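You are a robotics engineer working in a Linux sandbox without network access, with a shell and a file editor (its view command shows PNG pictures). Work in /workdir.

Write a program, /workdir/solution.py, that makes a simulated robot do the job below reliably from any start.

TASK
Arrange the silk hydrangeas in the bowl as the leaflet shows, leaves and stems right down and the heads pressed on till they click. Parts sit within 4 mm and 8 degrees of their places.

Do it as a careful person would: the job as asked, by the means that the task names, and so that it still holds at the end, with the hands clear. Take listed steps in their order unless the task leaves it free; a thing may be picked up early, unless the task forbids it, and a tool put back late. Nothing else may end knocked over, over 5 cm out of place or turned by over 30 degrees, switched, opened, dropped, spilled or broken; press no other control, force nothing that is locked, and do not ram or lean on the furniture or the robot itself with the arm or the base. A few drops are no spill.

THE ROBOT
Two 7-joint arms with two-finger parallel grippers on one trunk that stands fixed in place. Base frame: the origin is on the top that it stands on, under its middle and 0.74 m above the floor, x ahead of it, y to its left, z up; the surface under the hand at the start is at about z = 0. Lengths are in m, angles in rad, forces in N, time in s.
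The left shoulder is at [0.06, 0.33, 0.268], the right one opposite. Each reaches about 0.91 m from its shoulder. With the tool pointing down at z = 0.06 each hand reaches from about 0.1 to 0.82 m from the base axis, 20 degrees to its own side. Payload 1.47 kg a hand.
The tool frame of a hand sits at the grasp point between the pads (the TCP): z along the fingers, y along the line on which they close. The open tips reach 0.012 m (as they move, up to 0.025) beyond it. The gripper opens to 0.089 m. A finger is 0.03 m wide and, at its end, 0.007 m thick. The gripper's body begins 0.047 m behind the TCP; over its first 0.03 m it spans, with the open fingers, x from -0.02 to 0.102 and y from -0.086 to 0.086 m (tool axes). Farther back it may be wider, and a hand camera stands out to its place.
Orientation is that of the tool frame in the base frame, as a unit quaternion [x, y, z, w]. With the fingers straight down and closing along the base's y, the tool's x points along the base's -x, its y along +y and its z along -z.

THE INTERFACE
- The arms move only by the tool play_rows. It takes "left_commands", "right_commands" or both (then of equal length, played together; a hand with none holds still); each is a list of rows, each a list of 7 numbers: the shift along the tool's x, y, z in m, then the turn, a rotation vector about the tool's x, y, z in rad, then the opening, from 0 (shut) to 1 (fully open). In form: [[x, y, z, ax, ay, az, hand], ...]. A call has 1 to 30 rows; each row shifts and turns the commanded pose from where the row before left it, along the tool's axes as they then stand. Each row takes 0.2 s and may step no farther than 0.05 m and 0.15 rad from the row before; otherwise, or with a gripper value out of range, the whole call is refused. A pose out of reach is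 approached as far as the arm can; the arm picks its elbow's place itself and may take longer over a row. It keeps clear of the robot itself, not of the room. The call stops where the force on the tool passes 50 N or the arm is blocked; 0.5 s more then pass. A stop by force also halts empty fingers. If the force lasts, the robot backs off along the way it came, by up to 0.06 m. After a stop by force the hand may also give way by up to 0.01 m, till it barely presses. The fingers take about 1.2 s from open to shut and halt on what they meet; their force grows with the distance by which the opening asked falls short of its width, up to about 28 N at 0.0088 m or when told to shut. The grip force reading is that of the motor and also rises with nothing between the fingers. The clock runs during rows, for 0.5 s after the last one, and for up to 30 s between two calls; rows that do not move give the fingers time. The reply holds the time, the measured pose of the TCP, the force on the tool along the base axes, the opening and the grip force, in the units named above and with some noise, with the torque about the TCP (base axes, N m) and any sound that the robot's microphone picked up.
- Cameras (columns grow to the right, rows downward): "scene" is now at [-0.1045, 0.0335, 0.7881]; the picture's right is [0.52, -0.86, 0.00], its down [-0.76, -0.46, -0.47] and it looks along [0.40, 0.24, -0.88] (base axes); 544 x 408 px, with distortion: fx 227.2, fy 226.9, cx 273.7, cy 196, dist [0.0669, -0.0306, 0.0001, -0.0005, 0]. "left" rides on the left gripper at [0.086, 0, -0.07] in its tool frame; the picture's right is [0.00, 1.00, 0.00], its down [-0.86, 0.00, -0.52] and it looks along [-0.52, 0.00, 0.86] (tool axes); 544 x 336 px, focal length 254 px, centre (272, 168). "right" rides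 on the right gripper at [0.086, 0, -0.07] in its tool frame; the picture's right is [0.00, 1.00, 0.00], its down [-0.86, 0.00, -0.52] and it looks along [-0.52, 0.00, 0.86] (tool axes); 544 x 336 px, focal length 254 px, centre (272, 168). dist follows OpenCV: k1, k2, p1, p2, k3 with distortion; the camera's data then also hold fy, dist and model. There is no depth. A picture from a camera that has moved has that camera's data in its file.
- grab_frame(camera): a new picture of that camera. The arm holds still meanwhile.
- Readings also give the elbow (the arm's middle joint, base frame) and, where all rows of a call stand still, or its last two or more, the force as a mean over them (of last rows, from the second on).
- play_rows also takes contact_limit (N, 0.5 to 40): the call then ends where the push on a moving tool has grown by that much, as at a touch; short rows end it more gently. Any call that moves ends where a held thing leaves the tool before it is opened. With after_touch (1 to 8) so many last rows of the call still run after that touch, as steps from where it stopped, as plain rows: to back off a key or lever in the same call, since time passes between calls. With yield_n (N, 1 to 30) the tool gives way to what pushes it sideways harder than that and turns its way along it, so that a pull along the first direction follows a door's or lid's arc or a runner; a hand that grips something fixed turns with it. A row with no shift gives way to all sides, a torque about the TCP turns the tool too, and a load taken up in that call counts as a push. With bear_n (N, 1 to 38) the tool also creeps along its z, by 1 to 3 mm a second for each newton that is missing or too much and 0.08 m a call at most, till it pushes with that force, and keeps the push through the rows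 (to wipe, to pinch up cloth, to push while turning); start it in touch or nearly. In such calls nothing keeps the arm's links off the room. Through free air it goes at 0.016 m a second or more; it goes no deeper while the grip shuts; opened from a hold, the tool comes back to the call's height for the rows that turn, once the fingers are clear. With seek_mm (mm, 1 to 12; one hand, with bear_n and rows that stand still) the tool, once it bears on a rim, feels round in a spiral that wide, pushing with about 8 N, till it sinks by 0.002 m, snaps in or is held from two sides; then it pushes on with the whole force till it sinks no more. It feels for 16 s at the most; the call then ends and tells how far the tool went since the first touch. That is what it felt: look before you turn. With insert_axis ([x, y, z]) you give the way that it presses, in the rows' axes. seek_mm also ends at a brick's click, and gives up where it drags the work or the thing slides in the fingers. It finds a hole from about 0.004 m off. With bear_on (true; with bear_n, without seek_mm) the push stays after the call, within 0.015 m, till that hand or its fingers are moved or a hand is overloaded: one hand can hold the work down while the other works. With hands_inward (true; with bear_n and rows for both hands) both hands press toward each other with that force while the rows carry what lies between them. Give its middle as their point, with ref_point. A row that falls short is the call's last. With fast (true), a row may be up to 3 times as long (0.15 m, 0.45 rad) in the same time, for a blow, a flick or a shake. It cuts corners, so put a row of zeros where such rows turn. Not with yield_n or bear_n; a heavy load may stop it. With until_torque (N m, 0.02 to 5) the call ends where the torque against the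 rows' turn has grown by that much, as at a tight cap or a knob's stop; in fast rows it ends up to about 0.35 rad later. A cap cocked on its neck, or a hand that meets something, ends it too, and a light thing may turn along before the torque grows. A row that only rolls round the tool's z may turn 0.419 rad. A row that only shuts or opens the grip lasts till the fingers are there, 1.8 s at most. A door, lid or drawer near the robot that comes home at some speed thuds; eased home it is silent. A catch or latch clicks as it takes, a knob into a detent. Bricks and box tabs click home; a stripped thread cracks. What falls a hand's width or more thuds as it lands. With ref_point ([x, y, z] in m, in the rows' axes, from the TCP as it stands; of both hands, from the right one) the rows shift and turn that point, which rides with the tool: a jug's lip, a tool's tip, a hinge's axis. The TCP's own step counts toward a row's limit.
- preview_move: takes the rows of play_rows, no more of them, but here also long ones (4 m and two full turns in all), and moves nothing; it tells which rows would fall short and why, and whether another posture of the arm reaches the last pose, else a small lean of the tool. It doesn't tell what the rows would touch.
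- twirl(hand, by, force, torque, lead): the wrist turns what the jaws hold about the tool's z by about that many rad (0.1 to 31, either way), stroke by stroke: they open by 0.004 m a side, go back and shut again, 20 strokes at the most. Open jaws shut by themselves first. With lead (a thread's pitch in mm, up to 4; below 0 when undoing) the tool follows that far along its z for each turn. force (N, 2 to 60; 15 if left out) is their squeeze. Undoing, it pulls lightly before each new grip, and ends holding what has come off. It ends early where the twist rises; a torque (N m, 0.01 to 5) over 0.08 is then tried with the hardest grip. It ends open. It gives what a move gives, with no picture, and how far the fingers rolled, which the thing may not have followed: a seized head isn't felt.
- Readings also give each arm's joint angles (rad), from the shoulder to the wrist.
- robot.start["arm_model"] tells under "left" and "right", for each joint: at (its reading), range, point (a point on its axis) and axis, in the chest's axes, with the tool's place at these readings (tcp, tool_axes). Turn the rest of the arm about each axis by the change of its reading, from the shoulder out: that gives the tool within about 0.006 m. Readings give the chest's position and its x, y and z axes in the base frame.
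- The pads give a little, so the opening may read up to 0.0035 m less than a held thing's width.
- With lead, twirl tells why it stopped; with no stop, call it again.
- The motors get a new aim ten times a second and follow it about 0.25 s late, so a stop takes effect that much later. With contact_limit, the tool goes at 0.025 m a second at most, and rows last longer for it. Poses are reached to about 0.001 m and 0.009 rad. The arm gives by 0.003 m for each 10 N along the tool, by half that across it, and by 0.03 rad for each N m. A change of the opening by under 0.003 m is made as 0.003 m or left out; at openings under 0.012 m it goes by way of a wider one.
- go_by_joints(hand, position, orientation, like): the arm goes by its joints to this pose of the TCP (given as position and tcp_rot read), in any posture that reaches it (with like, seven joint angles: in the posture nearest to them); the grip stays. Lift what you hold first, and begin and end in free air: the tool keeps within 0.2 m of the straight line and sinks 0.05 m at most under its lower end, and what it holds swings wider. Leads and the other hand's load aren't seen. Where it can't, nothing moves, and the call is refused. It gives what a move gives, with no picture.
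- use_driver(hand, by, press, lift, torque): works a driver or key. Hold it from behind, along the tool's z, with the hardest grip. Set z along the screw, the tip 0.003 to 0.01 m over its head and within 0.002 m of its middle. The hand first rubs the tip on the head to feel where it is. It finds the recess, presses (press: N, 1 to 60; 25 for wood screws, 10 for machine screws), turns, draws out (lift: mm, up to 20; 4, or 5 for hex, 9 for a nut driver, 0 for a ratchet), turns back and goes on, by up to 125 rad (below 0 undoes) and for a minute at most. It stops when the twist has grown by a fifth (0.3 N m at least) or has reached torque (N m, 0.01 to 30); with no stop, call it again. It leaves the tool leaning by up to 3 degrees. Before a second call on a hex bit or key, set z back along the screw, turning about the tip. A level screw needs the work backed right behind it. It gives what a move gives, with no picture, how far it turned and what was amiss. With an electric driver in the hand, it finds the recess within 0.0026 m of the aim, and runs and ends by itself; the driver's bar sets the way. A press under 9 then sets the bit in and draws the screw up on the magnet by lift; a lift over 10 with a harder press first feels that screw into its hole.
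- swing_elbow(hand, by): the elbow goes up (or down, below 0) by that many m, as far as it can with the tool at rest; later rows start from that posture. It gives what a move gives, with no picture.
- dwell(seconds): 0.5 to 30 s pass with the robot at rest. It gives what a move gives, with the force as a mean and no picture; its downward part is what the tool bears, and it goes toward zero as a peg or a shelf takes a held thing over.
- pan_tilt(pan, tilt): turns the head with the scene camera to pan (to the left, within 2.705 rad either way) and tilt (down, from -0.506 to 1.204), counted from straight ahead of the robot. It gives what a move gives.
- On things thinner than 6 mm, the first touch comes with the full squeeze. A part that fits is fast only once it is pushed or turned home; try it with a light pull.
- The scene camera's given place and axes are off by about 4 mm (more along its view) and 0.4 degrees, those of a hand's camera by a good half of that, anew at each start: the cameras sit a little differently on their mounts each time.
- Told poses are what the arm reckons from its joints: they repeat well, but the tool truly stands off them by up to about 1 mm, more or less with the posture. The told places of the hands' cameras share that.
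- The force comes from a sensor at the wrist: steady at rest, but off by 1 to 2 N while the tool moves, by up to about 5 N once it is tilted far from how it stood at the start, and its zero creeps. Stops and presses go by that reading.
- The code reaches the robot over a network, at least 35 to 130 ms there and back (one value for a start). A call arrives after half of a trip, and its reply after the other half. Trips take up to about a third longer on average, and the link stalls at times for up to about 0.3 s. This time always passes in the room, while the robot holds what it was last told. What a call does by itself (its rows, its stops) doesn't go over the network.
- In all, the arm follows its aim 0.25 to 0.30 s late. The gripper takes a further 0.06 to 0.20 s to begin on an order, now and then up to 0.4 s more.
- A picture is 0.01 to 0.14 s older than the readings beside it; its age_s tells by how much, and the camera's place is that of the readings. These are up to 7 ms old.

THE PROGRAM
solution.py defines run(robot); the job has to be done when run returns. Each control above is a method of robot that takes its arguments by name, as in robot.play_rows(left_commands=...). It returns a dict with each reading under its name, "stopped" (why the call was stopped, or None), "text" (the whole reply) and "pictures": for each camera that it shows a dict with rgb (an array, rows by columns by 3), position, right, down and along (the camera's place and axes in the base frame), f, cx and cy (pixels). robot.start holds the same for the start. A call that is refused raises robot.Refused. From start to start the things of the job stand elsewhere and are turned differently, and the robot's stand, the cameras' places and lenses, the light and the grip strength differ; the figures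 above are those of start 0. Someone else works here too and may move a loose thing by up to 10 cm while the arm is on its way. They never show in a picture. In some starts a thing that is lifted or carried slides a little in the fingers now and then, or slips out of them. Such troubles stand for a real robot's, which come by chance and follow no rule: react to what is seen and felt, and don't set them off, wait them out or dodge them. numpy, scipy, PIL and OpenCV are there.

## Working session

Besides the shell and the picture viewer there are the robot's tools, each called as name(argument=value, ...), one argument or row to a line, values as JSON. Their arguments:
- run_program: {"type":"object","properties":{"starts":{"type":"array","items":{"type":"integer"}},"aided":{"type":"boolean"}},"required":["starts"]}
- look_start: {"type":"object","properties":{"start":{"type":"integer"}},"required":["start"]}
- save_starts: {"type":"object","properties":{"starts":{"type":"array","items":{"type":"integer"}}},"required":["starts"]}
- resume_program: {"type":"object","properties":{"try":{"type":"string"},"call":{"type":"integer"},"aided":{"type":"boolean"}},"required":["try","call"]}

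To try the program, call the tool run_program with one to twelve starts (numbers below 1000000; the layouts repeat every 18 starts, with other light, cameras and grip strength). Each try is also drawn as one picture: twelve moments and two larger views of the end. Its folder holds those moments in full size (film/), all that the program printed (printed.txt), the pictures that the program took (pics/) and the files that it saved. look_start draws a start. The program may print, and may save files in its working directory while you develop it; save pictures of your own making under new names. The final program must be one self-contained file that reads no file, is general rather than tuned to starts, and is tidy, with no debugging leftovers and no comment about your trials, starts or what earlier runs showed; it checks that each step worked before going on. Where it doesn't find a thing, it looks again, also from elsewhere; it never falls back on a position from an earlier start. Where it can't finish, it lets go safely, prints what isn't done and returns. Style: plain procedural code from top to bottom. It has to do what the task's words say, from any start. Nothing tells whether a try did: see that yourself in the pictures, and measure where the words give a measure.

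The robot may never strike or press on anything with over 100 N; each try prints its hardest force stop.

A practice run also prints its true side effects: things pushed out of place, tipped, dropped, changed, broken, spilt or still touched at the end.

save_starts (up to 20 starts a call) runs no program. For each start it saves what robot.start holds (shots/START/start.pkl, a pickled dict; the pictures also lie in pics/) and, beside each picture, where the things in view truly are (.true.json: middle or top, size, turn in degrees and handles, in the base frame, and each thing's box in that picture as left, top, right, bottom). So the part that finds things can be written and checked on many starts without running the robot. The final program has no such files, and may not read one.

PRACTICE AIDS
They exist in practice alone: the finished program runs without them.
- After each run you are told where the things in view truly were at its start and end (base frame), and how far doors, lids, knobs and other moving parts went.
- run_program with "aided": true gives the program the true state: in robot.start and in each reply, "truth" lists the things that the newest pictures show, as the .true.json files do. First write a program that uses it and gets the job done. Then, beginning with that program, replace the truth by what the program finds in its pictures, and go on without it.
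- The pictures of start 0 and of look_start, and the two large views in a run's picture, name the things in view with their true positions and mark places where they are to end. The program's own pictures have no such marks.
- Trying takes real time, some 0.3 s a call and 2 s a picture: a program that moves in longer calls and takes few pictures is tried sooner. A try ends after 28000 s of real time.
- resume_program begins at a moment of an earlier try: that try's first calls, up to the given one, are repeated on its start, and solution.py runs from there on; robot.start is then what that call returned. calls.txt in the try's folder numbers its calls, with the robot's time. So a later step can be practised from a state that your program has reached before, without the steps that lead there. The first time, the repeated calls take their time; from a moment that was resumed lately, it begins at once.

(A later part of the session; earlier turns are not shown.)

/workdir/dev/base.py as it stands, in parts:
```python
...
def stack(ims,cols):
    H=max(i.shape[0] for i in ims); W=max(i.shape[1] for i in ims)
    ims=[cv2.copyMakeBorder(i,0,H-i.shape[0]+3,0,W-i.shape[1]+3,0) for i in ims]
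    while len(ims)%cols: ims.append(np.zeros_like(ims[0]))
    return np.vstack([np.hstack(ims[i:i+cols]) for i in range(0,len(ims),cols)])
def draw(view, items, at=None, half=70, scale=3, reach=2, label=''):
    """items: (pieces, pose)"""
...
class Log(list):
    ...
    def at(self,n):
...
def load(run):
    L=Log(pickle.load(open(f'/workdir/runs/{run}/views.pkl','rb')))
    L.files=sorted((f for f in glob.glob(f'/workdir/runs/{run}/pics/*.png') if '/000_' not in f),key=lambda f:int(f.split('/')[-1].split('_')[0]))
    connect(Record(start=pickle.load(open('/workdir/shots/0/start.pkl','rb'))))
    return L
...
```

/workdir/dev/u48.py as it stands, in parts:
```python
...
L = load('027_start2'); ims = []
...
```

```bash
cd /workdir; cat dev/u18* | head -40; cat dev/base.py | head -80; cat src/d_search.py
```

```text
# run:n,n,n@x,y,z[,half]  crops round a point
exec(open('/workdir/dev/base.py').read())
ims=[]
for a in sys.argv[1:]:
    run,r=a.split(':'); ns,p=r.split('@'); L=load(run); p=[float(x) for x in p.split(',')]; half=int(p[3]) if len(p)>3 else 80
    for n in map(int,ns.split(',')):
        v=L.at(n); ims.append(draw(v,[],np.array(p[:3])*MM,half=half,scale=160/half,label=run[4:]+' '+str(n)))
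cv2.imwrite('/workdir/dev/v.png',stack(ims,4))
import pickle, sys, time, glob
for f in sorted(glob.glob('/workdir/src/[a-z]_*.py')): exec(compile(open(f).read(), f, 'exec'))
np.set_printoptions(precision=1, suppress=True, linewidth=170)
def stack(ims,cols):
    H=max(i.shape[0] for i in ims); W=max(i.shape[1] for i in ims)
    ims=[cv2.copyMakeBorder(i,0,H-i.shape[0]+3,0,W-i.shape[1]+3,0) for i in ims]
    while len(ims)%cols: ims.append(np.zeros_like(ims[0]))
    return np.vstack([np.hstack(ims[i:i+cols]) for i in range(0,len(ims),cols)])
def draw(view, items, at=None, half=70, scale=3, reach=2, label=''):
    """items: (pieces, pose)"""
    if at is None: M=np.array([[-scale,0,scale*543],[0,-scale,scale*335]],float); size=(int(544*scale),int(336*scale))
    else:
        c=project(view,np.array(at)); M=np.array([[-scale,0,scale*(c[0]+half)],[0,-scale,scale*(c[1]+half)]],float); size=(int(2*half*scale),)*2
    im=cv2.warpAffine(view.rgb[...,::-1].copy(),M,size,flags=cv2.INTER_CUBIC)
    for pieces,pose in items:
      for colour,edges in pieces:
        pts,out,pix,found=find_edges(view,colour,edges,pose,reach)
        for a,b,f in zip(project(view,apply(pose,pts)),pix,found):
            a=M@np.r_[a,1]; b=M@np.r_[b,1]
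            cv2.circle(im,tuple(np.round(a).astype(int)),1 if scale>1.6 else 0,(0,255,255) if f and np.hypot(*(a-b))<1.2*scale else (0,0,255),-1)
    cv2.putText(im,label,(2,14),0,0.5,(255,255,0))
    return im
def old(run):
    L=pickle.load(open(f'/workdir/runs/{run}/log.pkl','rb'))
    connect(Record(start=pickle.load(open('/workdir/shots/0/start.pkl','rb'))))
    L=[l for l in L if l['cam']!='scene']
    for l in L: rig.reply=l['read']; l['view']=view_of(l['pic'],l['cam'])
    V=[l['view'] for l in L if l['tag']=='bowl']
    bowl,m=find_foam(V[:2])
    for v in (V[0],V[-1]): balance_colours(v,bowl)
    bowl=turn_to_holes(V,bowl)
    bowl,s=calibrate(V,bowl)
    return L,bowl,(m,s)
SHAPES={s.name:s for s in (LEAF,LONG_STEM,SHORT_STEM,WHITE_HEAD,BLUE_HEAD,PINK_HEAD)}
class Log(list):
    def view(self,n):
        l=self[n]; v=l['view']
        if not hasattr(v,'rgb'): v.rgb=cv2.imread(self.files[n])[...,::-1].copy()
        return v
    def at(self,n):
        l=self[n]; rig.reply=l['reply']; table.bowl=l['bowl']
        for m in self: rig.lens[m['hand']]=m['view'].lens
        rig.load={'left':None,'right':None}
        if l['load']:
            h,name,hold,g=l['load']; rig.load[h]=Record(shape=SHAPES[name],hold=hold,grasp=g)
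        table.loose=[Record(shape=SHAPES[a],pose=p) for a,p in l['loose']]
        table.seats=sum(leaflet_stages(),[]); table.lost_at=[]
        for s in table.seats: s.filled=any(a==s.shape.name and np.allclose(pl,s.place) for a,pl,p in l['seated'])
        pass; table.failed_picks=[]; table.racks=l.get('racks',np.zeros((0,3)))
        return self.view(n)
def load(run):
    L=Log(pickle.load(open(f'/workdir/runs/{run}/views.pkl','rb')))
    L.files=sorted((f for f in glob.glob(f'/workdir/runs/{run}/pics/*.png') if '/000_' not in f),key=lambda f:int(f.split('/')[-1].split('_')[0]))
    connect(Record(start=pickle.load(open('/workdir/shots/0/start.pkl','rb'))))
    return L
CEN={'leaf': (0.0447, 0, 0.0219), 'long stem': (0, 0, 0.0525), 'short stem': (0, 0, 0.0345)}
def truth_of(l,shape,pose):
    c=apply(pose,CEN.get(shape.name,(0,0,0.025)))
    T=[t for t in l['truth'] if 'centre' in t and t['name']!='leaflet' and all(w in t['name'] for w in shape.name.split())]
    if not T: return None,None
    t=min(T,key=lambda t:np.linalg.norm(t['centre']-c)); return (c-t['centre'])*1000,t
def dd(a,b):
    s=untwist(inverse(a)@b); return np.r_[s[:3]*1000,np.degrees(s[3:])]


SURVEY_RADIUS = 0.22
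RACK_HEIGHT = 0.036
SAFE_HEIGHT = 0.2  # nothing within reach of the work stands higher


def surface(part):
    return apply(part.pose, np.vstack([part.shape.core] + [edges[::2, 0] for _, edges in part.shape.pieces]))


def silhouette(view, points):
    """A mask of the picture that covers these points."""
    mask = np.zeros(view.rgb.shape[:2], np.uint8)
    if apply(inverse(camera(view)), points)[:, 2].min() > 0.005:
        hull = cv2.convexHull(project(view, points).round().astype(np.int32))
        cv2.polylines(cv2.fillConvexPoly(mask, hull, 1), [hull], True, 1, 4)
    return mask > 0


def masked_map(view, colour, bowl):
    """Where the picture has that colour, leaving out the paler foam; nan where a hand is in the way."""
    shares = colour_map(view, colour)
    if colour == 'green':
        foam = silhouette(view, apply(bowl, ring(24, FOAM_RADIUS / MM, 0)))
        shares[foam] = 2 * (shares[foam] - 0.55)
    shares = np.clip((shares - 0.3) / 0.3, 0, 1)
    for pose, boxes in view.hands:
        for box in boxes:
            shares[silhouette(view, apply(pose, corners(box)))] = np.nan
    return shares


def explain(views, maps, part):
    """Take the pixels of a known part out of the maps; anything may lie behind it."""
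    for view, shares in zip(views, maps):
        shares[silhouette(view, surface(part)) & (shares > 0.2)] = np.nan


def at_leaflet(bowl, points):
    """Which of these points lie in the space left to the leaflet, which leans on the wall behind the bowl."""
    x, y, z = np.transpose(points - bowl[:3, 3])
    return (x > 0.26 + 0.7 * z) & (abs(y - 0.06) < 0.24)


def carve(views, maps, bowl, centre):
    """A grid of voxels round centre; each one where a part can be holds the share of the maps that are set there."""
    corner, step, size = np.r_[np.subtract(centre[:2], SURVEY_RADIUS), 0.0], 2.5 * MM, (176, 176)
    layers = []
    for z in np.arange(0, SAFE_HEIGHT, step):
        slices = np.array([level_slice(view, shares, corner + (0, 0, z), step, size)
                           for view, shares in zip(views, maps)])
        layers.append((np.nansum(slices, 0) / np.maximum(np.isfinite(slices).sum(0), 2.5)).astype(np.float32))
    share = np.stack(layers, -1)
    cells = np.argwhere(share > 0.3)
    points = corner + cells * step
    in_foam = (np.linalg.norm(points - bowl[:3, 3], axis=1) < 0.9 * FOAM_RADIUS) & (points[:, 2] < bowl[2, 3] - 2 * MM)
    share[tuple(cells[in_foam | at_leaflet(bowl, points)].T)] = 0
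    return Record(share=share, corner=corner, step=step)


def find_racks(views, bowl, centre):
    """Points in the grey racks round centre: under where the views agree on grey at the height of their tops."""
    corner, step = np.r_[np.subtract(centre[:2], SURVEY_RADIUS), RACK_HEIGHT], 4 * MM
    maps = [np.where(colour_map(view, 'green') > 0.6, np.nan, masked_map(view, 'grey', bowl)) for view in views]
    slices = np.array([level_slice(view, shares, corner, step, (110, 110)) for view, shares in zip(views, maps)])
    grey = np.nansum(slices, 0) > 0.72 * np.maximum(np.isfinite(slices).sum(0), 2.5)
    cells = np.argwhere(binary_opening(grey, np.ones((2, 2))))
    return np.vstack([corner + np.c_[cells, np.full(len(cells), -depth)] * step for depth in (0, 2, 4)])


def filled(volume, points):
    cells = np.rint((points - volume.corner) / volume.step).astype(np.int32)
    inside = np.clip(cells, 0, np.array(volume.share.shape) - 1)
    return volume.share[inside[..., 0], inside[..., 1], inside[..., 2]] * (cells == inside).all(-1)


def empty_round(volume, part):
    cells = np.argwhere(volume.share > 0.3)
    taken = cKDTree(surface(part)).query(volume.corner + cells * volume.step, distance_upper_bound=7 * MM)[0] < 1
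    volume.share[tuple(cells[taken].T)] = 0


def best_poses(volume, shape, random):
    """Poses that put the shape's core in filled voxels and its halo in empty ones: many guesses, the best polished."""
    seeds = volume.corner + np.argwhere(volume.share > 0.6) * volume.step
    if not len(seeds):
        return []
    points = np.vstack([shape.core, shape.halo]) - shape.middle
    weights = np.r_[np.full(len(shape.core), 1 / len(shape.core)), np.full(len(shape.halo), -0.5 / len(shape.halo))]
    freedom = 0 if shape.kind == 'head' else 1

    def score(rotations, places):
        on_its_pin = (rotations[..., 2, 2] < -0.7) & (shape.kind == 'stem')
        return filled(volume, points @ rotations.swapaxes(-1, -2) + places[..., None, :]) @ weights - on_its_pin

    upright = (Rotation.from_rotvec(random.normal(0, 0.1, (4000, 3)))
               * Rotation.from_euler('z', random.uniform(0, 7, (4000, 1))))
    turns = np.vstack([upright.as_rotvec(), Rotation.from_quat(random.normal(size=(6000, 4))).as_rotvec()])
    rotations, places = Rotation.from_rotvec(freedom * turns).as_matrix(), random.choice(seeds, len(turns))
    scores = score(rotations, places)
    for count, spread in zip((250, 200, 150, 100, 80, 60, 50, 40), np.geomspace(1, 0.15, 8)):
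        keep = np.argsort(-scores)[:count]
        nudges = random.normal(0, spread, (count, 24, 6)) * (np.arange(24) > 0)[:, None]
        turns = Rotation.from_rotvec(0.2 * freedom * nudges[..., 3:].reshape(-1, 3)).as_matrix()
        rotations = turns.reshape(count, 24, 3, 3) @ rotations[keep, None]
        places = places[keep, None] + 5 * MM * nudges[..., :3]
        scores = score(rotations, places)
        best = (np.arange(count), np.argmax(scores, 1))
        rotations, places, scores = rotations[best], places[best], scores[best]
    poses, ends = [], np.array([(0, 0, 0), shape.middle])
    for index in np.argsort(-scores):
        pose = frame(places[index], rotations[index]) @ frame(-shape.middle)
        if scores[index] > 0.4 and all(abs(apply(pose, ends) - apply(other, ends)).max() > 8 * MM for other in poses):
            poses.append(pose)
    return poses[:4]


def turn_to_socket(pose, views):
    """A head's pose, turned about its middle if the views show its green socket well away from where it should be."""
    middle, ways = apply(pose, WHITE_HEAD.middle), unit(np.random.default_rng(0).normal(size=(1200, 3)))
    points, votes = middle - 23 * MM * ways, np.zeros(len(ways))
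    for view in views:
        in_sight = (ways @ unit(camera(view)[:3, 3] - middle) < 0.15) & ~hidden(view, points)
        votes += in_sight * np.nan_to_num(likeness(view, 'green', colours_at(view, project(view, points))) - 0.55)
    scores = np.array([votes[close].mean() for close in cKDTree(ways).query_ball_point(ways, 0.2)])
    way = ways[np.argmax(scores)]
    if scores.max() < 0.2 or scores[ways @ pose[:3, 2] > 0.97].max() > 0.6 * scores.max():
        return pose
    return pointed(pose, way, middle)


def refit(shape, pose, views, distance, angle):
    """Fit a part that lies free; a head goes by its ball, which has no turn to show."""
    angle = 0.1 if shape.kind == 'head' else angle
    return fit(shape.pieces[:1], pose, views, [distance] * 3 + [angle] * 3, pose @ frame(shape.middle))


def find_parts(views, shape, count, known, bowl, centre):
    """Up to count parts of this shape that the views agree on, besides the known ones."""
    if count < 1:
        return []
    colour = shape.pieces[0][0]
    maps = [masked_map(view, colour, bowl) for view in views]
    for part in known:
        if colour in dict(part.shape.pieces):
            explain(views, maps, part)
    random, found, rejected, volume = np.random.default_rng(0), [], [], carve(views, maps, bowl, centre)
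    while len(found) < count and len(rejected) < 8:
        poses = best_poses(volume, shape, random)
        if not poses:
            break
        pose, support = max((refit(shape, pose, views, 10, 15) for pose in poses), key=lambda result: result[1])
        part = Record(shape=shape, pose=pose, views=views)
        on_foam = np.linalg.norm(apply(pose, shape.middle) - bowl[:3, 3]) < FOAM_RADIUS
        if support > (0.38 if on_foam else 0.45) and filled(volume, apply(pose, shape.core)).mean() > 0.4:
            turned = turn_to_socket(pose, views) if shape.kind == 'head' else pose
            if lean(turned, pose[:3, 2]) > 60:  # a socket that is lower down does not show from above
                part.pose = refit(shape, turned, views, 3, 0)[0]
            found.append(part)
            explain(views, maps, part)
            volume = carve(views, maps, bowl, centre)
            for ghost in rejected:
                empty_round(volume, ghost)
        else:
            rejected.append(Record(shape=shape, pose=poses[0]))
            empty_round(volume, rejected[-1])
    return found
```

```bash
cd /workdir; cat src/b_shapes.py src/c_vision.py
```

```text
# ---------------------------------------------------------------- shapes
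# A part's frame has its origin at the end that goes in first and z up along its stalk; a leaf's blade points along x.
# The bowl's origin is the middle of the foam's top. A shape's pieces are (colour, edge samples) pairs, its core is
# a set of points inside it and its halo one of points just outside it.

def skin(rings):
    """Edge samples of a surface lofted through rings of points: each a point and the normals either side."""
    ahead = np.roll(rings, -1, axis=1)
    normals = unit(np.cross(ahead[1:] - rings[:-1], rings[1:] - ahead[:-1]))
    lengthwise = np.stack([(rings[1:] + rings[:-1]) / 2, normals, np.roll(normals, 1, axis=1)], 2)
    crosswise = np.stack([(rings + ahead)[1:-1] / 2, normals[1:], normals[:-1]], 2)
    return np.concatenate([lengthwise.reshape(-1, 3, 3), crosswise.reshape(-1, 3, 3)])


def lathe(profile, section):
    """Skin of a solid whose section is scaled along a profile of (scale, height in mm) pairs."""
    profile = np.array(profile, float)
    steps = [np.linspace(a, b, int(abs(b[1] - a[1]) / 3) + 1, endpoint=False) for a, b in zip(profile, profile[1:])]
    return skin(np.array([np.c_[scale * section, np.full(len(section), z)]
                          for scale, z in np.vstack(steps + [profile[-1]])]) * MM)


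def rectangle(half_x, half_y):
    side = np.array([(1, -1), (1, -0.5), (1, 0), (1, 0.5), (1, 1), (0, 1)])
    return np.vstack([side, -side]) * (half_x, half_y)


def moved(pose, edges):
    return np.concatenate([apply(pose, edges[:, :1]), edges[:, 1:] @ pose[:3, :3].T], 1)


def ring(count, radius, z):
    return np.c_[circle(count, radius), np.full(count, z)] * MM


def blade_points(along, across):
    """Points of the blade; along runs 0..1 from base to tip, across -1..1 from edge to edge."""
    half_width = 27.3 * np.sin(np.pi * along ** 0.78) ** 0.93
    height = 40.5 + 8 * along - 22.4 * along ** 2 + 0.12 * abs(across) * half_width
    return np.stack(np.broadcast_arrays(13.6 + 77.7 * along, across * half_width, height), -1) * MM


def leaf_shape():
    rings = blade_points(np.linspace(0, 0.999, 27)[:, None], np.array([-1.0, 0, 1, 0]))
    rings[:, :, 2] += np.array([0, -0.2, 0, 0.2]) * MM
    peg = lathe([(0, 0), (1, 0), (1, 41.5), (0, 41.5)], rectangle(1.6, 5.15))
    stalk = moved(shift(z=40.3 * MM) @ turn('y', 90), lathe([(1, 3), (1, 14)], rectangle(1.15, 1.8)))
    blade = blade_points(np.linspace(0.1, 0.9, 7)[:, None], np.array([-0.8, 0, 0.8])).reshape(-1, 3)
    core = np.array([(0, 0, z) for z in range(4, 44, 4)] + [(6, 0, 40), (12, 0, 40)]) * MM
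    halo = np.array([(-8, 0, 36), (0, 0, 50), (6, 11, 41), (6, -11, 41),
                     (46, 35, 43), (46, -35, 43), (100, 0, 22)]) * MM
    return Record(name='leaf', kind='leaf', pieces=[('green', np.vstack([skin(rings), peg, stalk]))],
                  core=np.vstack([blade, core]), halo=halo, middle=np.array([40, 0, 36]) * MM)


def stem_shape(name, length):
    profile = [(0, 0), (2.5, 0), (3.4, 2), (3.4, length - 15), (6, length - 15), (6, length - 12),
               (2.6, length - 12), (2.6, length - 1), (0, length)]
    core = np.vstack([ring(1, 0, z) for z in range(length - 3, 2, -4)] + [ring(4, 4.5, length - 13.5)])
    halo = np.vstack([ring(1, 0, length + 6), ring(1, 0, length + 12), ring(1, 0, -8), ring(4, 10, length - 30)])
    return Record(name=name, kind='stem', pieces=[('green', lathe(profile, circle(10)))],
                  core=core, halo=halo, middle=np.array([0, 0, length - 25]) * MM, length=length * MM)


def head_shape(colour):
    latitudes = np.radians(np.arange(-60, 91, 10))
    ball = lathe([(0, 5.5)] + list(zip(27.8 * np.cos(latitudes), 26.7 + 24.5 * np.sin(latitudes))), circle(24))
    socket = lathe([(0, 0)] + [(5.3, z) for z in range(5)], circle(20))
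    core = np.vstack([ring(8, 22, 25), ring(6, 14, 41), ring(6, 14, 11), ring(1, 0, 25)])
    halo = np.vstack([ring(8, 33, 25), ring(6, 27, 46), ring(1, 0, 65)])
    return Record(name=colour + ' head', kind='head', pieces=[(colour, ball), ('green', socket)],
                  core=core, halo=halo, middle=np.array([0, 0, 25]) * MM)


def hole_edges(place, section):
    return moved(place, lathe([(0, -0.05), (1, 0), (0, 0.05)], section)) * np.array([1, -1, -1])[:, None]


def finger_edges(opening):
    """The straight edges of both pads, in the tool's axes."""
    tip = tip_reach(opening) / MM
    pad = lathe([(0, tip - 26), (1, tip - 26), (1, tip), (0, tip)], rectangle(15, 3.5))
    x, z = pad[:, 0, 0] / MM, pad[:, 0, 2] / MM - tip
    pad = pad[(z > np.where(x < 14, -22, -12)) & (np.hypot(abs(x) - 15, z) > 3)]
    return np.vstack([moved(shift(y=side * (opening / 2 + 3.5 * MM)), pad) for side in (-1, 1)])


def tip_reach(opening):
    """How far the fingertips reach beyond the TCP."""
    return np.interp(opening / MM, (0, 11, 27, 53, 89), (24, 24.8, 24.9, 22, 12)) * MM


def hand_boxes(opening):
    """Boxes (low and high corner, tool axes) that cover a hand; the first eight are its fingers."""
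    inner, tip = opening / 2 / MM, tip_reach(opening) / MM
    finger = np.array([[(-15, inner, tip - 37), (15, inner + 7, tip)],
                       [(-13, inner, tip - 42), (13, inner + 13, tip - 9)],
                       [(-14, inner + 4, -47), (14, inner + 26, tip - 40)],
                       [(-8, inner + 13, -85), (8, min(inner + 51, 86), tip - 53)]])
    rest = [[(-28, -52, -150), (32, 52, -47)], [(-56, -17, -120), (40, 17, -80)], [(72, -15, -97), (110, 15, -63)],
            [(35, -6, -125), (80, 6, -85)], [(-45, -45, -270), (45, 45, -120)]]
    return np.concatenate([finger, np.sort(finger * (1, -1, 1), 1), rest]) * MM


def corners(box):
    return np.array(np.meshgrid(*box.T)).reshape(3, -1).T


LEAF = leaf_shape()
LONG_STEM, SHORT_STEM = stem_shape('long stem', 105), stem_shape('short stem', 69)
WHITE_HEAD, BLUE_HEAD, PINK_HEAD = head_shape('white'), head_shape('blue'), head_shape('pink')

FULL_OPENING = 88.8 * MM
FOAM_RADIUS = 82 * MM
SLOTS = [turn('z', angle) @ shift(x=71.7 * MM) for angle in range(30, 360, 60)]
HOLES = [np.eye(4)] + [turn('z', angle) @ shift(x=60 * MM) for angle in range(0, 360, 60)]
BOWL_POINTS = np.vstack([ring(60, radius, 0) for radius in (20, 40, 55, 70)] + [ring(100, 86, 3)] + [
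    ring(100, np.interp(z, (-55, -45, -35, -25, -15), (62, 76, 84, 89, 91)), z) for z in range(1, -55, -6)])
FOAM_EDGES = lathe([(0, -0.05), (1, 0), (0, 0.05)], circle(72, FOAM_RADIUS / MM))
HOLE_EDGES = np.vstack([hole_edges(place, rectangle(3.8, 7.3)) for place in SLOTS]
                       + [hole_edges(place, circle(10, 5)) for place in HOLES])


# ---------------------------------------------------------------- vision
# A view is a hand camera's picture with the pose of its tool, the hands that may hide things in it, and its lens:
# what has been learnt of that camera (its mount, its arm's offset and its colour cast).

RAGGEDNESS = 1.6 * MM  # of a head's petals; its outline is matched in steps of this size instead of pixels
FOAM_CHROMA = np.array([-0.11, -0.52])
MOUNT = frame((0.0858, 0, -0.07)) @ turn('y', -31.12) @ turn('z', 90)


def camera(view):
    return view.lens.offset @ view.tool @ view.lens.mount


def project(view, points):
    local = apply(inverse(camera(view)), points)
    return view.f * local[..., :2] / np.maximum(local[..., 2:], 0.005) + view.centre


def colours_at(view, pixels):
    """The picture's colours at these pixel positions; nan outside it."""
    grid = pixels.astype(np.float32).reshape(-1, pixels.shape[-2], 2)
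    colours = cv2.remap(view.rgb, grid, None, cv2.INTER_LINEAR).astype(np.float32)
    colours[(abs(grid - view.centre) > view.centre - 1.5).any(-1)] = np.nan
    return colours.reshape(pixels.shape[:-1] + (3,))


def chroma(view, colours):
    """Log ratios red/green and blue/green."""
    return np.log((colours[..., ::2] + 4) / (colours[..., 1:2] + 4)) - view.lens.cast.astype(np.float32)


def likeness(view, colour, colours):
    """How much these colours are the named one: about 1 on the part and 0 beside it."""
    red, blue = np.moveaxis(chroma(view, colours), -1, 0)
    if colour == 'green':
        return np.interp(-1.5 * red - 0.85 * blue, (-0.1, 0.63, 0.85, 1.3), (-0.1, 0.63, 1.1, 1.45)).astype(np.float32)
    if colour == 'dark':
        return np.clip(1.5 - colours[..., 1] / 70, 0, 1)
    if colour == 'blue':
        return np.clip((blue - red) / 0.55, 0, 1)
    if colour == 'pink':
        return np.clip((red + 0.7 * blue) / 0.65, 0, 1)
    if colour == 'grey':
        return np.clip(1.5 - np.hypot(red, blue) / 0.16, 0, 1) * (colours[..., 1] < np.nanmedian(colours[..., 1]))
    return np.clip(1.5 - np.hypot(red - 0.02, 0.6 * (blue + 0.1)) / 0.1, 0, 1) * np.clip(colours[..., 1] / 50 - 1, 0, 1)


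def colour_map(view, colour):
    return likeness(view, colour, cv2.GaussianBlur(view.rgb.astype(np.float32), (0, 0), 0.6))


def hidden(view, points):
    """Which of these points lie behind a hand."""
    behind = np.zeros(len(points), bool)
    for pose, boxes in view.hands:
        eye, ends = apply(inverse(pose), camera(view)[:3, 3]), apply(inverse(pose), points)
        crossings = (boxes - eye) / (ends - eye + 1e-9)[:, None, None]
        enter, leave = crossings.min(2).max(-1), crossings.max(2).min(-1)
        behind |= ((enter < leave) & (enter > 0) & (enter < 1)).any(1)
    return behind


def find_edges(view, colour, edges, pose, reach):
    """Match an outline to steps of that colour up to reach pixels away.

    Returns the outline's points in view, their outward directions and places in the picture, and which had a match."""
    eye = apply(inverse(pose), camera(view)[:3, 3])
    facing = np.einsum('nkj,nj->nk', edges[:, 1:], edges[:, 0] - eye)
    outline = np.flatnonzero(facing[:, 0] * facing[:, 1] < 0)
    if colour != 'dark':
        outline = outline[~hidden(view, apply(pose, edges[outline, 0]))]
    points, normals = edges[outline, 0], np.einsum('nk,nkj->nj', abs(facing[outline, ::-1]), edges[outline, 1:])
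    outward = unit((normals @ pose[:3, :3].T @ camera(view)[:3, :3])[:, :2])
    pixels = project(view, apply(pose, points))
    if not len(points):
        return points, outward, pixels, np.zeros(0, bool)
    grain = 1 if colour in ('green', 'dark') else max(1, RAGGEDNESS * view.f / np.linalg.norm(eye))
    offsets = np.arange(-2 * reach - 6, 2 * reach + 7) / 2
    lines = pixels[:, None] + grain * offsets[:, None] * outward[:, None]
    along = grain * outward[:, None, ::-1] * (0.7, -0.7)
    colours = (colours_at(view, lines + along) + colours_at(view, lines - along)) / 2
    windows = np.lib.stride_tricks.sliding_window_view(likeness(view, colour, colours), 13, axis=1)
    inside, outside = windows[..., 2:5].mean(-1), windows[..., 8:11].mean(-1)
    strength = np.nan_to_num((inside - outside) * (inside > 0.35))
    rows, best = np.arange(len(points)), np.argmax(strength * (1 - 0.4 * abs(offsets[6:-6]) / reach), 1)
    colours = np.nan_to_num(colours[rows[:, None], best[:, None] + np.arange(1, 12)])
    inner, outer = colours[:, :2].mean(1), colours[:, -2:].mean(1)
    contrast = inner - outer
    share = np.einsum('nkc,nc->nk', colours[:, 2:-2] - outer[:, None], contrast) / ((contrast ** 2).sum(1)[:, None] + 1)
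    offset = offsets[best + 6] + (np.clip(share, 0, 1).sum(1) - 3.5) / 2
    found = (strength[rows, best] > 0.18) & (np.linalg.norm(contrast, axis=1) > 10)
    seen = np.isfinite(windows[:, 2 * reach, 6])
    return points[seen], outward[seen] / grain, (pixels + grain * offset[:, None] * outward)[seen], found[seen]


def misses(view, pose, points, outward, pixels):
    return ((project(view, apply(pose, points)) - pixels) * outward).sum(1)


def fit(pieces, pose, views, slack, about=None, reaches=(6, 4, 2, 2)):
    """Refine a pose until the pieces' outline lies on the edges in the views.

    slack is how far the pose may plausibly be off (mm, degrees), in its own axes or in those of the frame about.
    Returns the pose and its support: the share of the outline that has an edge under it."""
    prior = pose if about is None else about
    inside, pose, support = inverse(prior) @ pose, prior, 0.0
    pieces = [(colour, moved(inside, edges)) for colour, edges in pieces]
    firmness = np.diag(1 / np.r_[np.multiply(slack[:3], MM), np.radians(slack[3:])] ** 2)
    for reach in reaches:
        slopes, errors, outline = [], [], 0
        for view, (colour, edges) in product(views, pieces):
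            points, outward, pixels, found = find_edges(view, colour, edges, pose, reach)
            outline += len(points)
            points, outward, pixels = points[found], outward[found], pixels[found]
            to_camera = inverse(camera(view)) @ pose
            local = apply(to_camera, points)
            pull = np.c_[outward, -(outward * local[:, :2]).sum(1) / local[:, 2]] * view.f / local[:, 2:]
            pull = pull @ to_camera[:3, :3]
            slopes.append(np.c_[pull, np.cross(points, pull)])
            errors.append(misses(view, pose, points, outward, pixels))
        slopes, errors, step = np.vstack(slopes), np.concatenate(errors), np.zeros(6)
        for _ in range(5):
            weights = 0.5 / (1 + ((errors + slopes @ step) / (0.35 * reach)) ** 2) ** 2
            step = -np.linalg.solve(slopes.T * weights @ slopes + firmness,
                                    slopes.T @ (weights * errors) + firmness @ untwist(inverse(prior) @ pose))
        pose = pose @ twist(step)
        support = np.sum(abs(errors + slopes @ step) < 1.2) / (outline + 8)
    return pose @ inside, support


def level_slice(view, image, corner, step, size):
    """The image laid on a level plane, as a grid indexed [x, y] that starts at corner."""
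    local = inverse(camera(view))
    lens = np.array([[view.f, 0, view.centre[0]], [0, view.f, view.centre[1]], [0, 0, 1]])
    warp = lens @ np.c_[local[:3, 1] * step, local[:3, 0] * step, apply(local, corner)]
    return cv2.warpPerspective(image, warp, size[::-1], flags=cv2.INTER_LINEAR | cv2.WARP_INVERSE_MAP,
                               borderValue=np.nan)


def find_foam(views):
    """The most foam-like green disc on the table, and how well it matches."""
    step, corner = 4 * MM, np.array([0.0, -0.6, 0.0])
    disc = (np.hypot(*np.mgrid[-26:27, -26:27]) * step < FOAM_RADIUS).astype(np.float32)
    maps = [colour_map(view, 'green') for view in views]
    grain = (np.indices((200, 360)).sum(0) % 2 * 0.1).astype(np.float32)  # keeps blank areas from matching
    best = (0.0, None)
    for corner[2] in np.arange(0.04, 0.13, 0.004):
        slices = np.array([level_slice(view, image, corner, step, (200, 360)) for view, image in zip(views, maps)])
        mean = np.nansum(slices, 0) / np.maximum(np.isfinite(slices).sum(0), 1).astype(np.float32)
        _, match, _, (column, row) = cv2.minMaxLoc(cv2.matchTemplate(mean + grain, disc, cv2.TM_CCOEFF_NORMED))
        if match > best[0]:
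            best = (match, frame(corner + np.array([row + 26, column + 26, 0]) * step))
    return best[1], best[0]


def balance_colours(view, bowl):
    """Take the camera's colour cast from the foam."""
    pixels = project(view, apply(bowl, np.vstack([ring(60, radius, 0) for radius in (20, 30, 40)])))
    view.lens.cast = view.lens.cast + np.nanmedian(chroma(view, colours_at(view, pixels)), 0) - FOAM_CHROMA


def turn_to_holes(views, bowl):
    """Turn the bowl's pose, by 30 degrees at most, until its holes lie on the dark spots."""
    holes = np.vstack([apply(place, ring(4, 1.5, 0)) for place in SLOTS + HOLES[1:]])
    poses = [bowl @ turn('z', angle) for angle in range(-30, 30)]
    points = np.array([apply(pose, holes) for pose in poses])
    return poses[np.argmin(np.nansum([colours_at(view, project(view, points))[..., 1] for view in views], (0, 2)))]


def calibrate(views, bowl):
    """Fit the bowl's pose and the cameras' mounts together, to the holes and to each hand's own open fingers.

    The arm of the last view is taken as true. Returns the bowl's pose and the support of the fit."""
    lenses = list({id(view.lens): view.lens for view in views}.values())
    usual = np.tile([2 * MM] * 3 + [0.004] * 3 + [0.6 * MM] * 3, len(lenses))
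    usual[-3:] /= 100
    sightings = list(product(views, [('green', HOLE_EDGES), ('dark', finger_edges(FULL_OPENING))]))

    def unpack(x):
        for lens, error in zip(lenses, x[4:].reshape(-1, 9)):
            lens.mount, lens.offset = MOUNT @ twist(error[:6]), frame(error[6:])
        bowl = frame(x[:3]) @ turn('z', np.degrees(x[3]))
        return [bowl if colour == 'green' else view.lens.offset @ view.tool for view, (colour, _) in sightings]

    def residuals(x):
        errors = np.concatenate([misses(view, pose, *match)
                                 for (view, _), pose, match in zip(sightings, unpack(x), matches)])
        return np.r_[errors / (1 + (3 * errors / reach) ** 2) ** 0.35 * 0.5, x[4:] / usual]

    x = np.r_[bowl[:3, 3], np.radians(heading(bowl[:3, 0])), np.zeros(len(usual))]
    for reach in (10, 6, 3, 2):
        found = [find_edges(view, *piece, pose, reach) for (view, piece), pose in zip(sightings, unpack(x))]
        matches = [[column[match[3]] for column in match[:3]] for match in found]
        x = least_squares(residuals, x, x_scale=MM, max_nfev=12).x
    return unpack(x)[0], np.sum(abs(residuals(x)) < 0.4) / (1 + sum(len(match[0]) for match in found))
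```

```bash
cd /workdir; python3 dev/u18* "028_start20:195,196,197,198@252,543,36,45" "028_start20:199@252,543,36,60" "028_start20:200,201,202@237,288,170,80" 2>&1 | tail; awk '$1>=1055 && $1<=1260' runs/028_start32/out.txt | grep -vE "REFUSED|swing|play travel" | cut -c1-200 | head -50
```

```text
1058.6 PRINT Trying again: the blue head slipped out of the left hand.
1058.6 survey [241.7 503.5 231.2] view 211 cpu 50
1071.0    found blue head [241.5 503.6  47.3] 0 no truth
1071.0 PICK blue head ('left', 13, 0, [277.0, 557.0, 33.0], 'tilt 0')
1076.9    refit pick_up v215 1 0.64 [ 0.5 -0.5 -0.6  0.  -0.   0. ] no truth
1076.9    refit pick_up v215 5 0.74 [ 0.2 -0.3 -0.3  0.  -0.   0. ] no truth
1082.4    close left True 51.6 27.3 [-0.7  0.9  0.3]
1094.9    hold inspect v218 3 0.15 [-0.2  0.1  3.8 -0.  -0.   0. ] no truth
1108.8    hold inspect v219 3 0.15 [-0.2  0.1  3.6 -0.  -0.   0. ] no truth
1108.8 SET_DOWN left
1119.0   play set_down left False {'contact_limit': 4} [-0.7 -0.2 -5.  -0.1  0.2  0.1] [-0.8  0.2  1.6] []
1122.1 PRINT Trying again: the blue head in the left hand could not be made out.
1122.1 survey [277.1 556.6  49.4] view 220 cpu 52
1135.9    found blue head [277.5 555.9  34. ] 0 no truth
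1135.9 PICK blue head ('left', 13, 0, [277.0, 556.0, 34.0], 'tilt 0')
1141.8    refit pick_up v224 1 0.61 [ 0.1  0.5 -0.7  0.  -0.  -0. ] no truth
1141.8    refit pick_up v224 5 0.70 [-0.   0.3 -0.3  0.  -0.   0. ] no truth
1147.2    close left True 50.8 26.5 [-0.8  0.8  0.3]
1159.7    hold inspect v227 3 0.00 [-0.9 -0.1  2.1  0.  -0.   0. ] no truth
1174.4    hold inspect v228 3 0.00 [-1.  -0.2  2.1  0.  -0.   0. ] no truth
1174.4 SET_DOWN left
1184.7   play set_down left False {'contact_limit': 4} [-0.2  0.6 -5.   0.1  0.1 -0.1] [-1.1  0.4  1.6] []
1187.6 PRINT Trying again: the blue head in the left hand could not be made out.
1187.6 survey [277.4 556.2  50.8] view 229 cpu 53
1200.6    found blue head [277.  557.1  33.6] 0 no truth
1200.6 PICK blue head ('left', 13, 0, [277.0, 557.0, 34.0], 'tilt 0')
1206.5    refit pick_up v233 1 0.64 [ 0.1  0.4 -1.  -0.  -0.  -0. ] no truth
1206.5    refit pick_up v233 5 0.73 [ 0.1  0.2 -0.4  0.  -0.  -0. ] no truth
1212.1    close left True 50.8 27.5 [-0.6  0.9  0.3]
1224.6    hold inspect v236 3 0.00 [-0.9 -0.1  2.1  0.  -0.   0. ] no truth
1239.0    hold inspect v237 3 0.00 [-1.  -0.1  2.2  0.  -0.   0. ] no truth
1239.0 SET_DOWN left
1249.3   play set_down left False {'contact_limit': 4} [ 0.5 -0.  -5.5  0.2  0.1 -0.2] [-1.1  0.6  1.3] []
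1252.4 PRINT Trying again: the blue head in the left hand could not be made out.
1252.4 survey [277.1 557.3  50.3] view 238 cpu 55
```

View /workdir/dev/v.png

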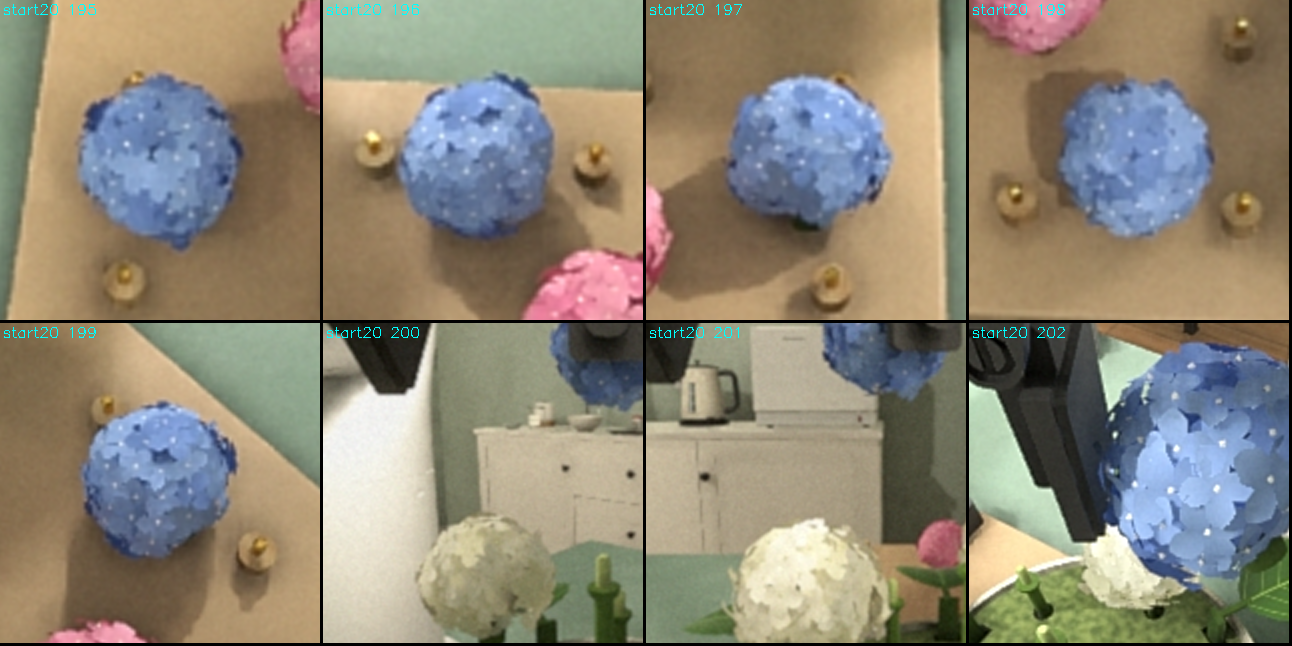

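```bash
cd /workdir; cat > dev/u45 <<'EOF'
exec(open('/workdir/dev/base.py').read())
ims=[]
for a in sys.argv[1:]:
    run,ns=a.split(':'); L=load(run)
    for n in map(int,ns.split(',')):
        v=L.at(n); l=L[n]
        h=l['load'][0] if l['load'] else 'left'
        p=np.array(l['reply'][h+'_position'])-(0,0,0.01)
        ims.append(draw(v,[],p,half=50 if l['hand']!=h else 150,scale=160/(50 if l['hand']!=h else 150),label=run[4:]+' '+str(n)))
cv2.imwrite('/workdir/dev/v.png',stack(ims,4))
EOF
python3 dev/u45 028_start20:200,201,202,203,209,210,211,212,218,219,220,221 028_start32:216,217,218,219; cat dev/trace.py | head -120
```

```text
# ======== debug tracer (not part of the final program)
import sys as _sys, time as _time, pickle as _pickle, traceback as _tb, builtins as _bi, copy as _copy, os as _os
np.set_printoptions(precision=1, suppress=True, linewidth=220)
_TMAX = 1000
_LOG = open('out.txt', 'w', buffering=1); _V = []; _S = Record(truth=[], n=0)
def _log(*a): _LOG.write('%6.1f ' % rig.reply['t'] + ' '.join(str(x) for x in a) + '\n')
def print(*a):
    _log('PRINT', *a)
    if not a[0].startswith('Trying'): _bi.print(str(a[0])[-300:])
def _who(d=2): 
    f = _sys._getframe(d)
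    while f.f_code.co_name in ('w', '<genexpr>', '<lambda>', '<listcomp>', 'refit', 'side_view'): f = f.f_back
    return f.f_code.co_name
def _d(a, b):
    s = untwist(inverse(a) @ b); return np.r_[s[:3] * 1000, np.degrees(s[3:])]
_CEN = {'leaf': (0.0447, 0, 0.0219), 'long stem': (0, 0, 0.0525), 'short stem': (0, 0, 0.0345)}
def _tr(shape, pose):
    c = apply(pose, _CEN.get(shape.name, (0, 0, 0.025)))
    T = [t for t in _S.truth if 'centre' in t and t['name'] != 'leaflet' and all(w in t['name'] for w in shape.name.split())]
    if not T: return ''
    t = min(T, key=lambda t: np.linalg.norm(t['centre'] - c))
    return 'ERR %s tilt %.1f/%s' % ((c - t['centre']) * 1000, lean(pose), t.get('tilt')) if np.linalg.norm(t['centre'] - c) < 0.03 else 'no truth'
def _wrap(name, after=None, before=None):
    f = globals()[name]
    def w(*a, **k):
        if before: before(*a, **k)
        r = f(*a, **k)
        if after: after(r, *a, **k)
        return r
    globals()[name] = w
def look(hand):
    r = rig.robot.grab_frame(camera=hand); v = view_of(r['pictures'][hand], hand); _S.truth = r.get('truth') or []
    v.n = _S.n; _S.n += 1
    p = rig.load[holder()] if holder() else None
    _V.append(dict(view=Record(**{k: x for k, x in vars(v).items() if k != 'rgb'}), hand=hand, who=_who(), truth=_S.truth, t=rig.reply['t'],
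                   reply={k: x for k, x in rig.reply.items() if k not in ('pictures', 'truth', 'arm_model')}, bowl=table.bowl, racks=table.racks,
                   load=p and (holder(), p.shape.name, p.hold, p.grasp), loose=[(q.shape.name, q.pose) for q in table.loose],
                   seated=[(s.shape.name, s.place, table.bowl @ s.place) for s in table.seats if s.filled]))
    _pickle.dump(_V, open('views.pkl', 'wb'))
    return v
def _extra():
    return [l[:140] for l in rig.reply['text'].split('\n') if not l.startswith(('t:', 'left_', 'right_', 'chest', 'head pan')) and 'joints allow' not in l and 'as much as was asked' not in l and 'stops so far' not in l]
def _play(r, hand, poses, **k):
    if not r and 'contact_limit' not in k and not near(poses[-1], tool(hand), 0.006, 2) or _extra() or (k.get('contact_limit') and not r and _who(3) != 'sink'):
        _log('  play', _who(3), hand, r, k, _d(poses[-1], tool(hand)), np.array(rig.reply[hand + '_force']), _extra())
_wrap('play', _play)
_wrap('swing', lambda r, hand, t, g: (not r or _extra()) and _log('  swing', hand, r, _d(t, tool(hand)), _extra()))
_wrap('calibrate', lambda r, *a: _log('calibrate', r[0][:3, 3] * 1000, '%.2f' % heading(r[0][:3, 0]), '%.2f' % r[1], rig.lens['right'].offset[:3, 3] * 1000, rig.lens['left'].cast * 100, rig.lens['right'].cast * 100))
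_wrap('find_foam', lambda r, v: _log('foam', r[1], r[0] is not None and r[0][:3, 3] * 1000))
_wrap('survey', before=lambda c: _log('survey', c * 1000, 'view', _S.n, 'cpu %.0f' % _time.process_time()))
_wrap('find_parts', lambda r, v, shape, count, *a: r and [_log('   found', shape.name, apply(p.pose, shape.middle) * 1000, '%.0f' % lean(p.pose), _tr(shape, p.pose)) for p in r])
_wrap('make_room', before=lambda p: _log('MAKE_ROOM', p.shape.name, apply(p.pose, p.shape.middle) * 1000))
_wrap('choose_pick', lambda r, seat, parts: _log('PICK', seat.shape.name, r and (r.hand, ([g is r.grasp for g in GRASPS[seat.shape.name]] + [True]).index(True), r.skew, (apply(r.part.pose, seat.shape.middle) * 1000).round().tolist(), 'tilt %.0f' % lean(pick_pose(r.part, r.grasp, r.skew), (0, 0, -1)))))
_wrap('refit', lambda r, shape, pose, views, *a: _who(3) not in ('find_parts', 'still_there') and _log('   refit', _who(3), 'v%d' % views[-1].n, len(views), '%.2f' % r[1], _d(pose @ frame(shape.middle), r[0] @ frame(shape.middle)), _tr(shape, r[0])))
_wrap('close_on', lambda r, hand, g: _log('   close', hand, r, '%.1f' % (width(hand) * 1000), rig.reply[hand + '_grip_force'], np.array(rig.reply[hand + '_force'])))
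def _hold(r, hand, views, *a, **k):
    p = rig.load[hand]
    _log('   hold', _who(3), 'v%d' % views[-1].n, len(views), '%.2f' % r[1], _d(inverse(p.hold), inverse(r[0])), _tr(p.shape, rig.lens[hand].offset @ tool(hand) @ inverse(r[0])))
_wrap('fit_hold', _hold)
_wrap('sink', lambda r, t, f, *a: _log('   sink', f, 'high %.1f' % (r[0] * 1000), r[1], (tool('left') - t)[:2, 3] * 1000, np.array(rig.reply['left_force']), bool(rig.reply['stopped'])))
_wrap('ease_in', lambda r, t: _log('   ease', 'high %.1f' % (r * 1000), (tool('left') - t)[:2, 3] * 1000, 'tilt %.1f' % gap(tool('left'), t)[1], np.array(rig.reply['left_force']), _extra()))
_wrap('release', before=lambda h, *o: _who(3) == 'put_in' and _log('   release', np.array(rig.reply['left_force'])))
_wrap('hand_over', None, lambda g, s: _log('HANDOVER', g))
_wrap('put_in', before=lambda seat, goal, view: _log('  put_in', (seat.place[:3, 3] * 1000).round().tolist(), 'yaw %.0f' % heading(-(goal @ rig.load['left'].hold)[:3, 0])))
_wrap('set_down', before=lambda h: _log('SET_DOWN', h))
_fit = fit
def fit(*a, **k):
    _S.last = _fit(*a, **k); return _S.last
_wrap('check_seat', lambda r, s, v, *a: (_who(3) != 'check_bowl' or (s.filled != _S.was) or s.filled and _S.last[1] < 0.3) and _log('   seat', s.shape.name, s.filled, 'v%d' % v[-1].n, '%.2f' % _S.last[1], _d(table.bowl @ s.place, _S.last[0]), _tr(s.shape, table.bowl @ s.place)), before=lambda s, *a: setattr(_S, 'was', s.filled))
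_wrap('way_out', lambda r, *a: _log('   way_out', r * 1000))
_wrap('bowl_in_place', lambda r, v: r or _log('   BOWL?', 'v%d' % v.n, '%.2f' % _S.last[1], _d(table.bowl, _S.last[0])))
_wrap('check_bowl', lambda r: _log('CHECK_BOWL v%d' % _S.n, table.bowl[:3, 3] * 1000, '%.2f' % heading(table.bowl[:3, 0]), [(t['centre'], t['yaw']) for t in _S.truth if t['name'] == 'flower bowl']))
_run = run
class _Proxy:
    def __init__(self, robot): self._r = robot
    def __getattr__(self, n):
        f = getattr(self._r, n)
        if n not in ('go_by_joints', 'play_rows'): return f
        def g(**k):
            if rig.reply['t'] > _TMAX: raise SystemError('time')
            try: return f(**k)
            except self._r.Refused as e:
                _log('  REFUSED', n, str(e)[:200]); raise
        return g
def run(robot):
    try: _run(_Proxy(robot))
    except Exception: print(_tb.format_exc())
    _log('END cpu %.0f' % _time.process_time())
```

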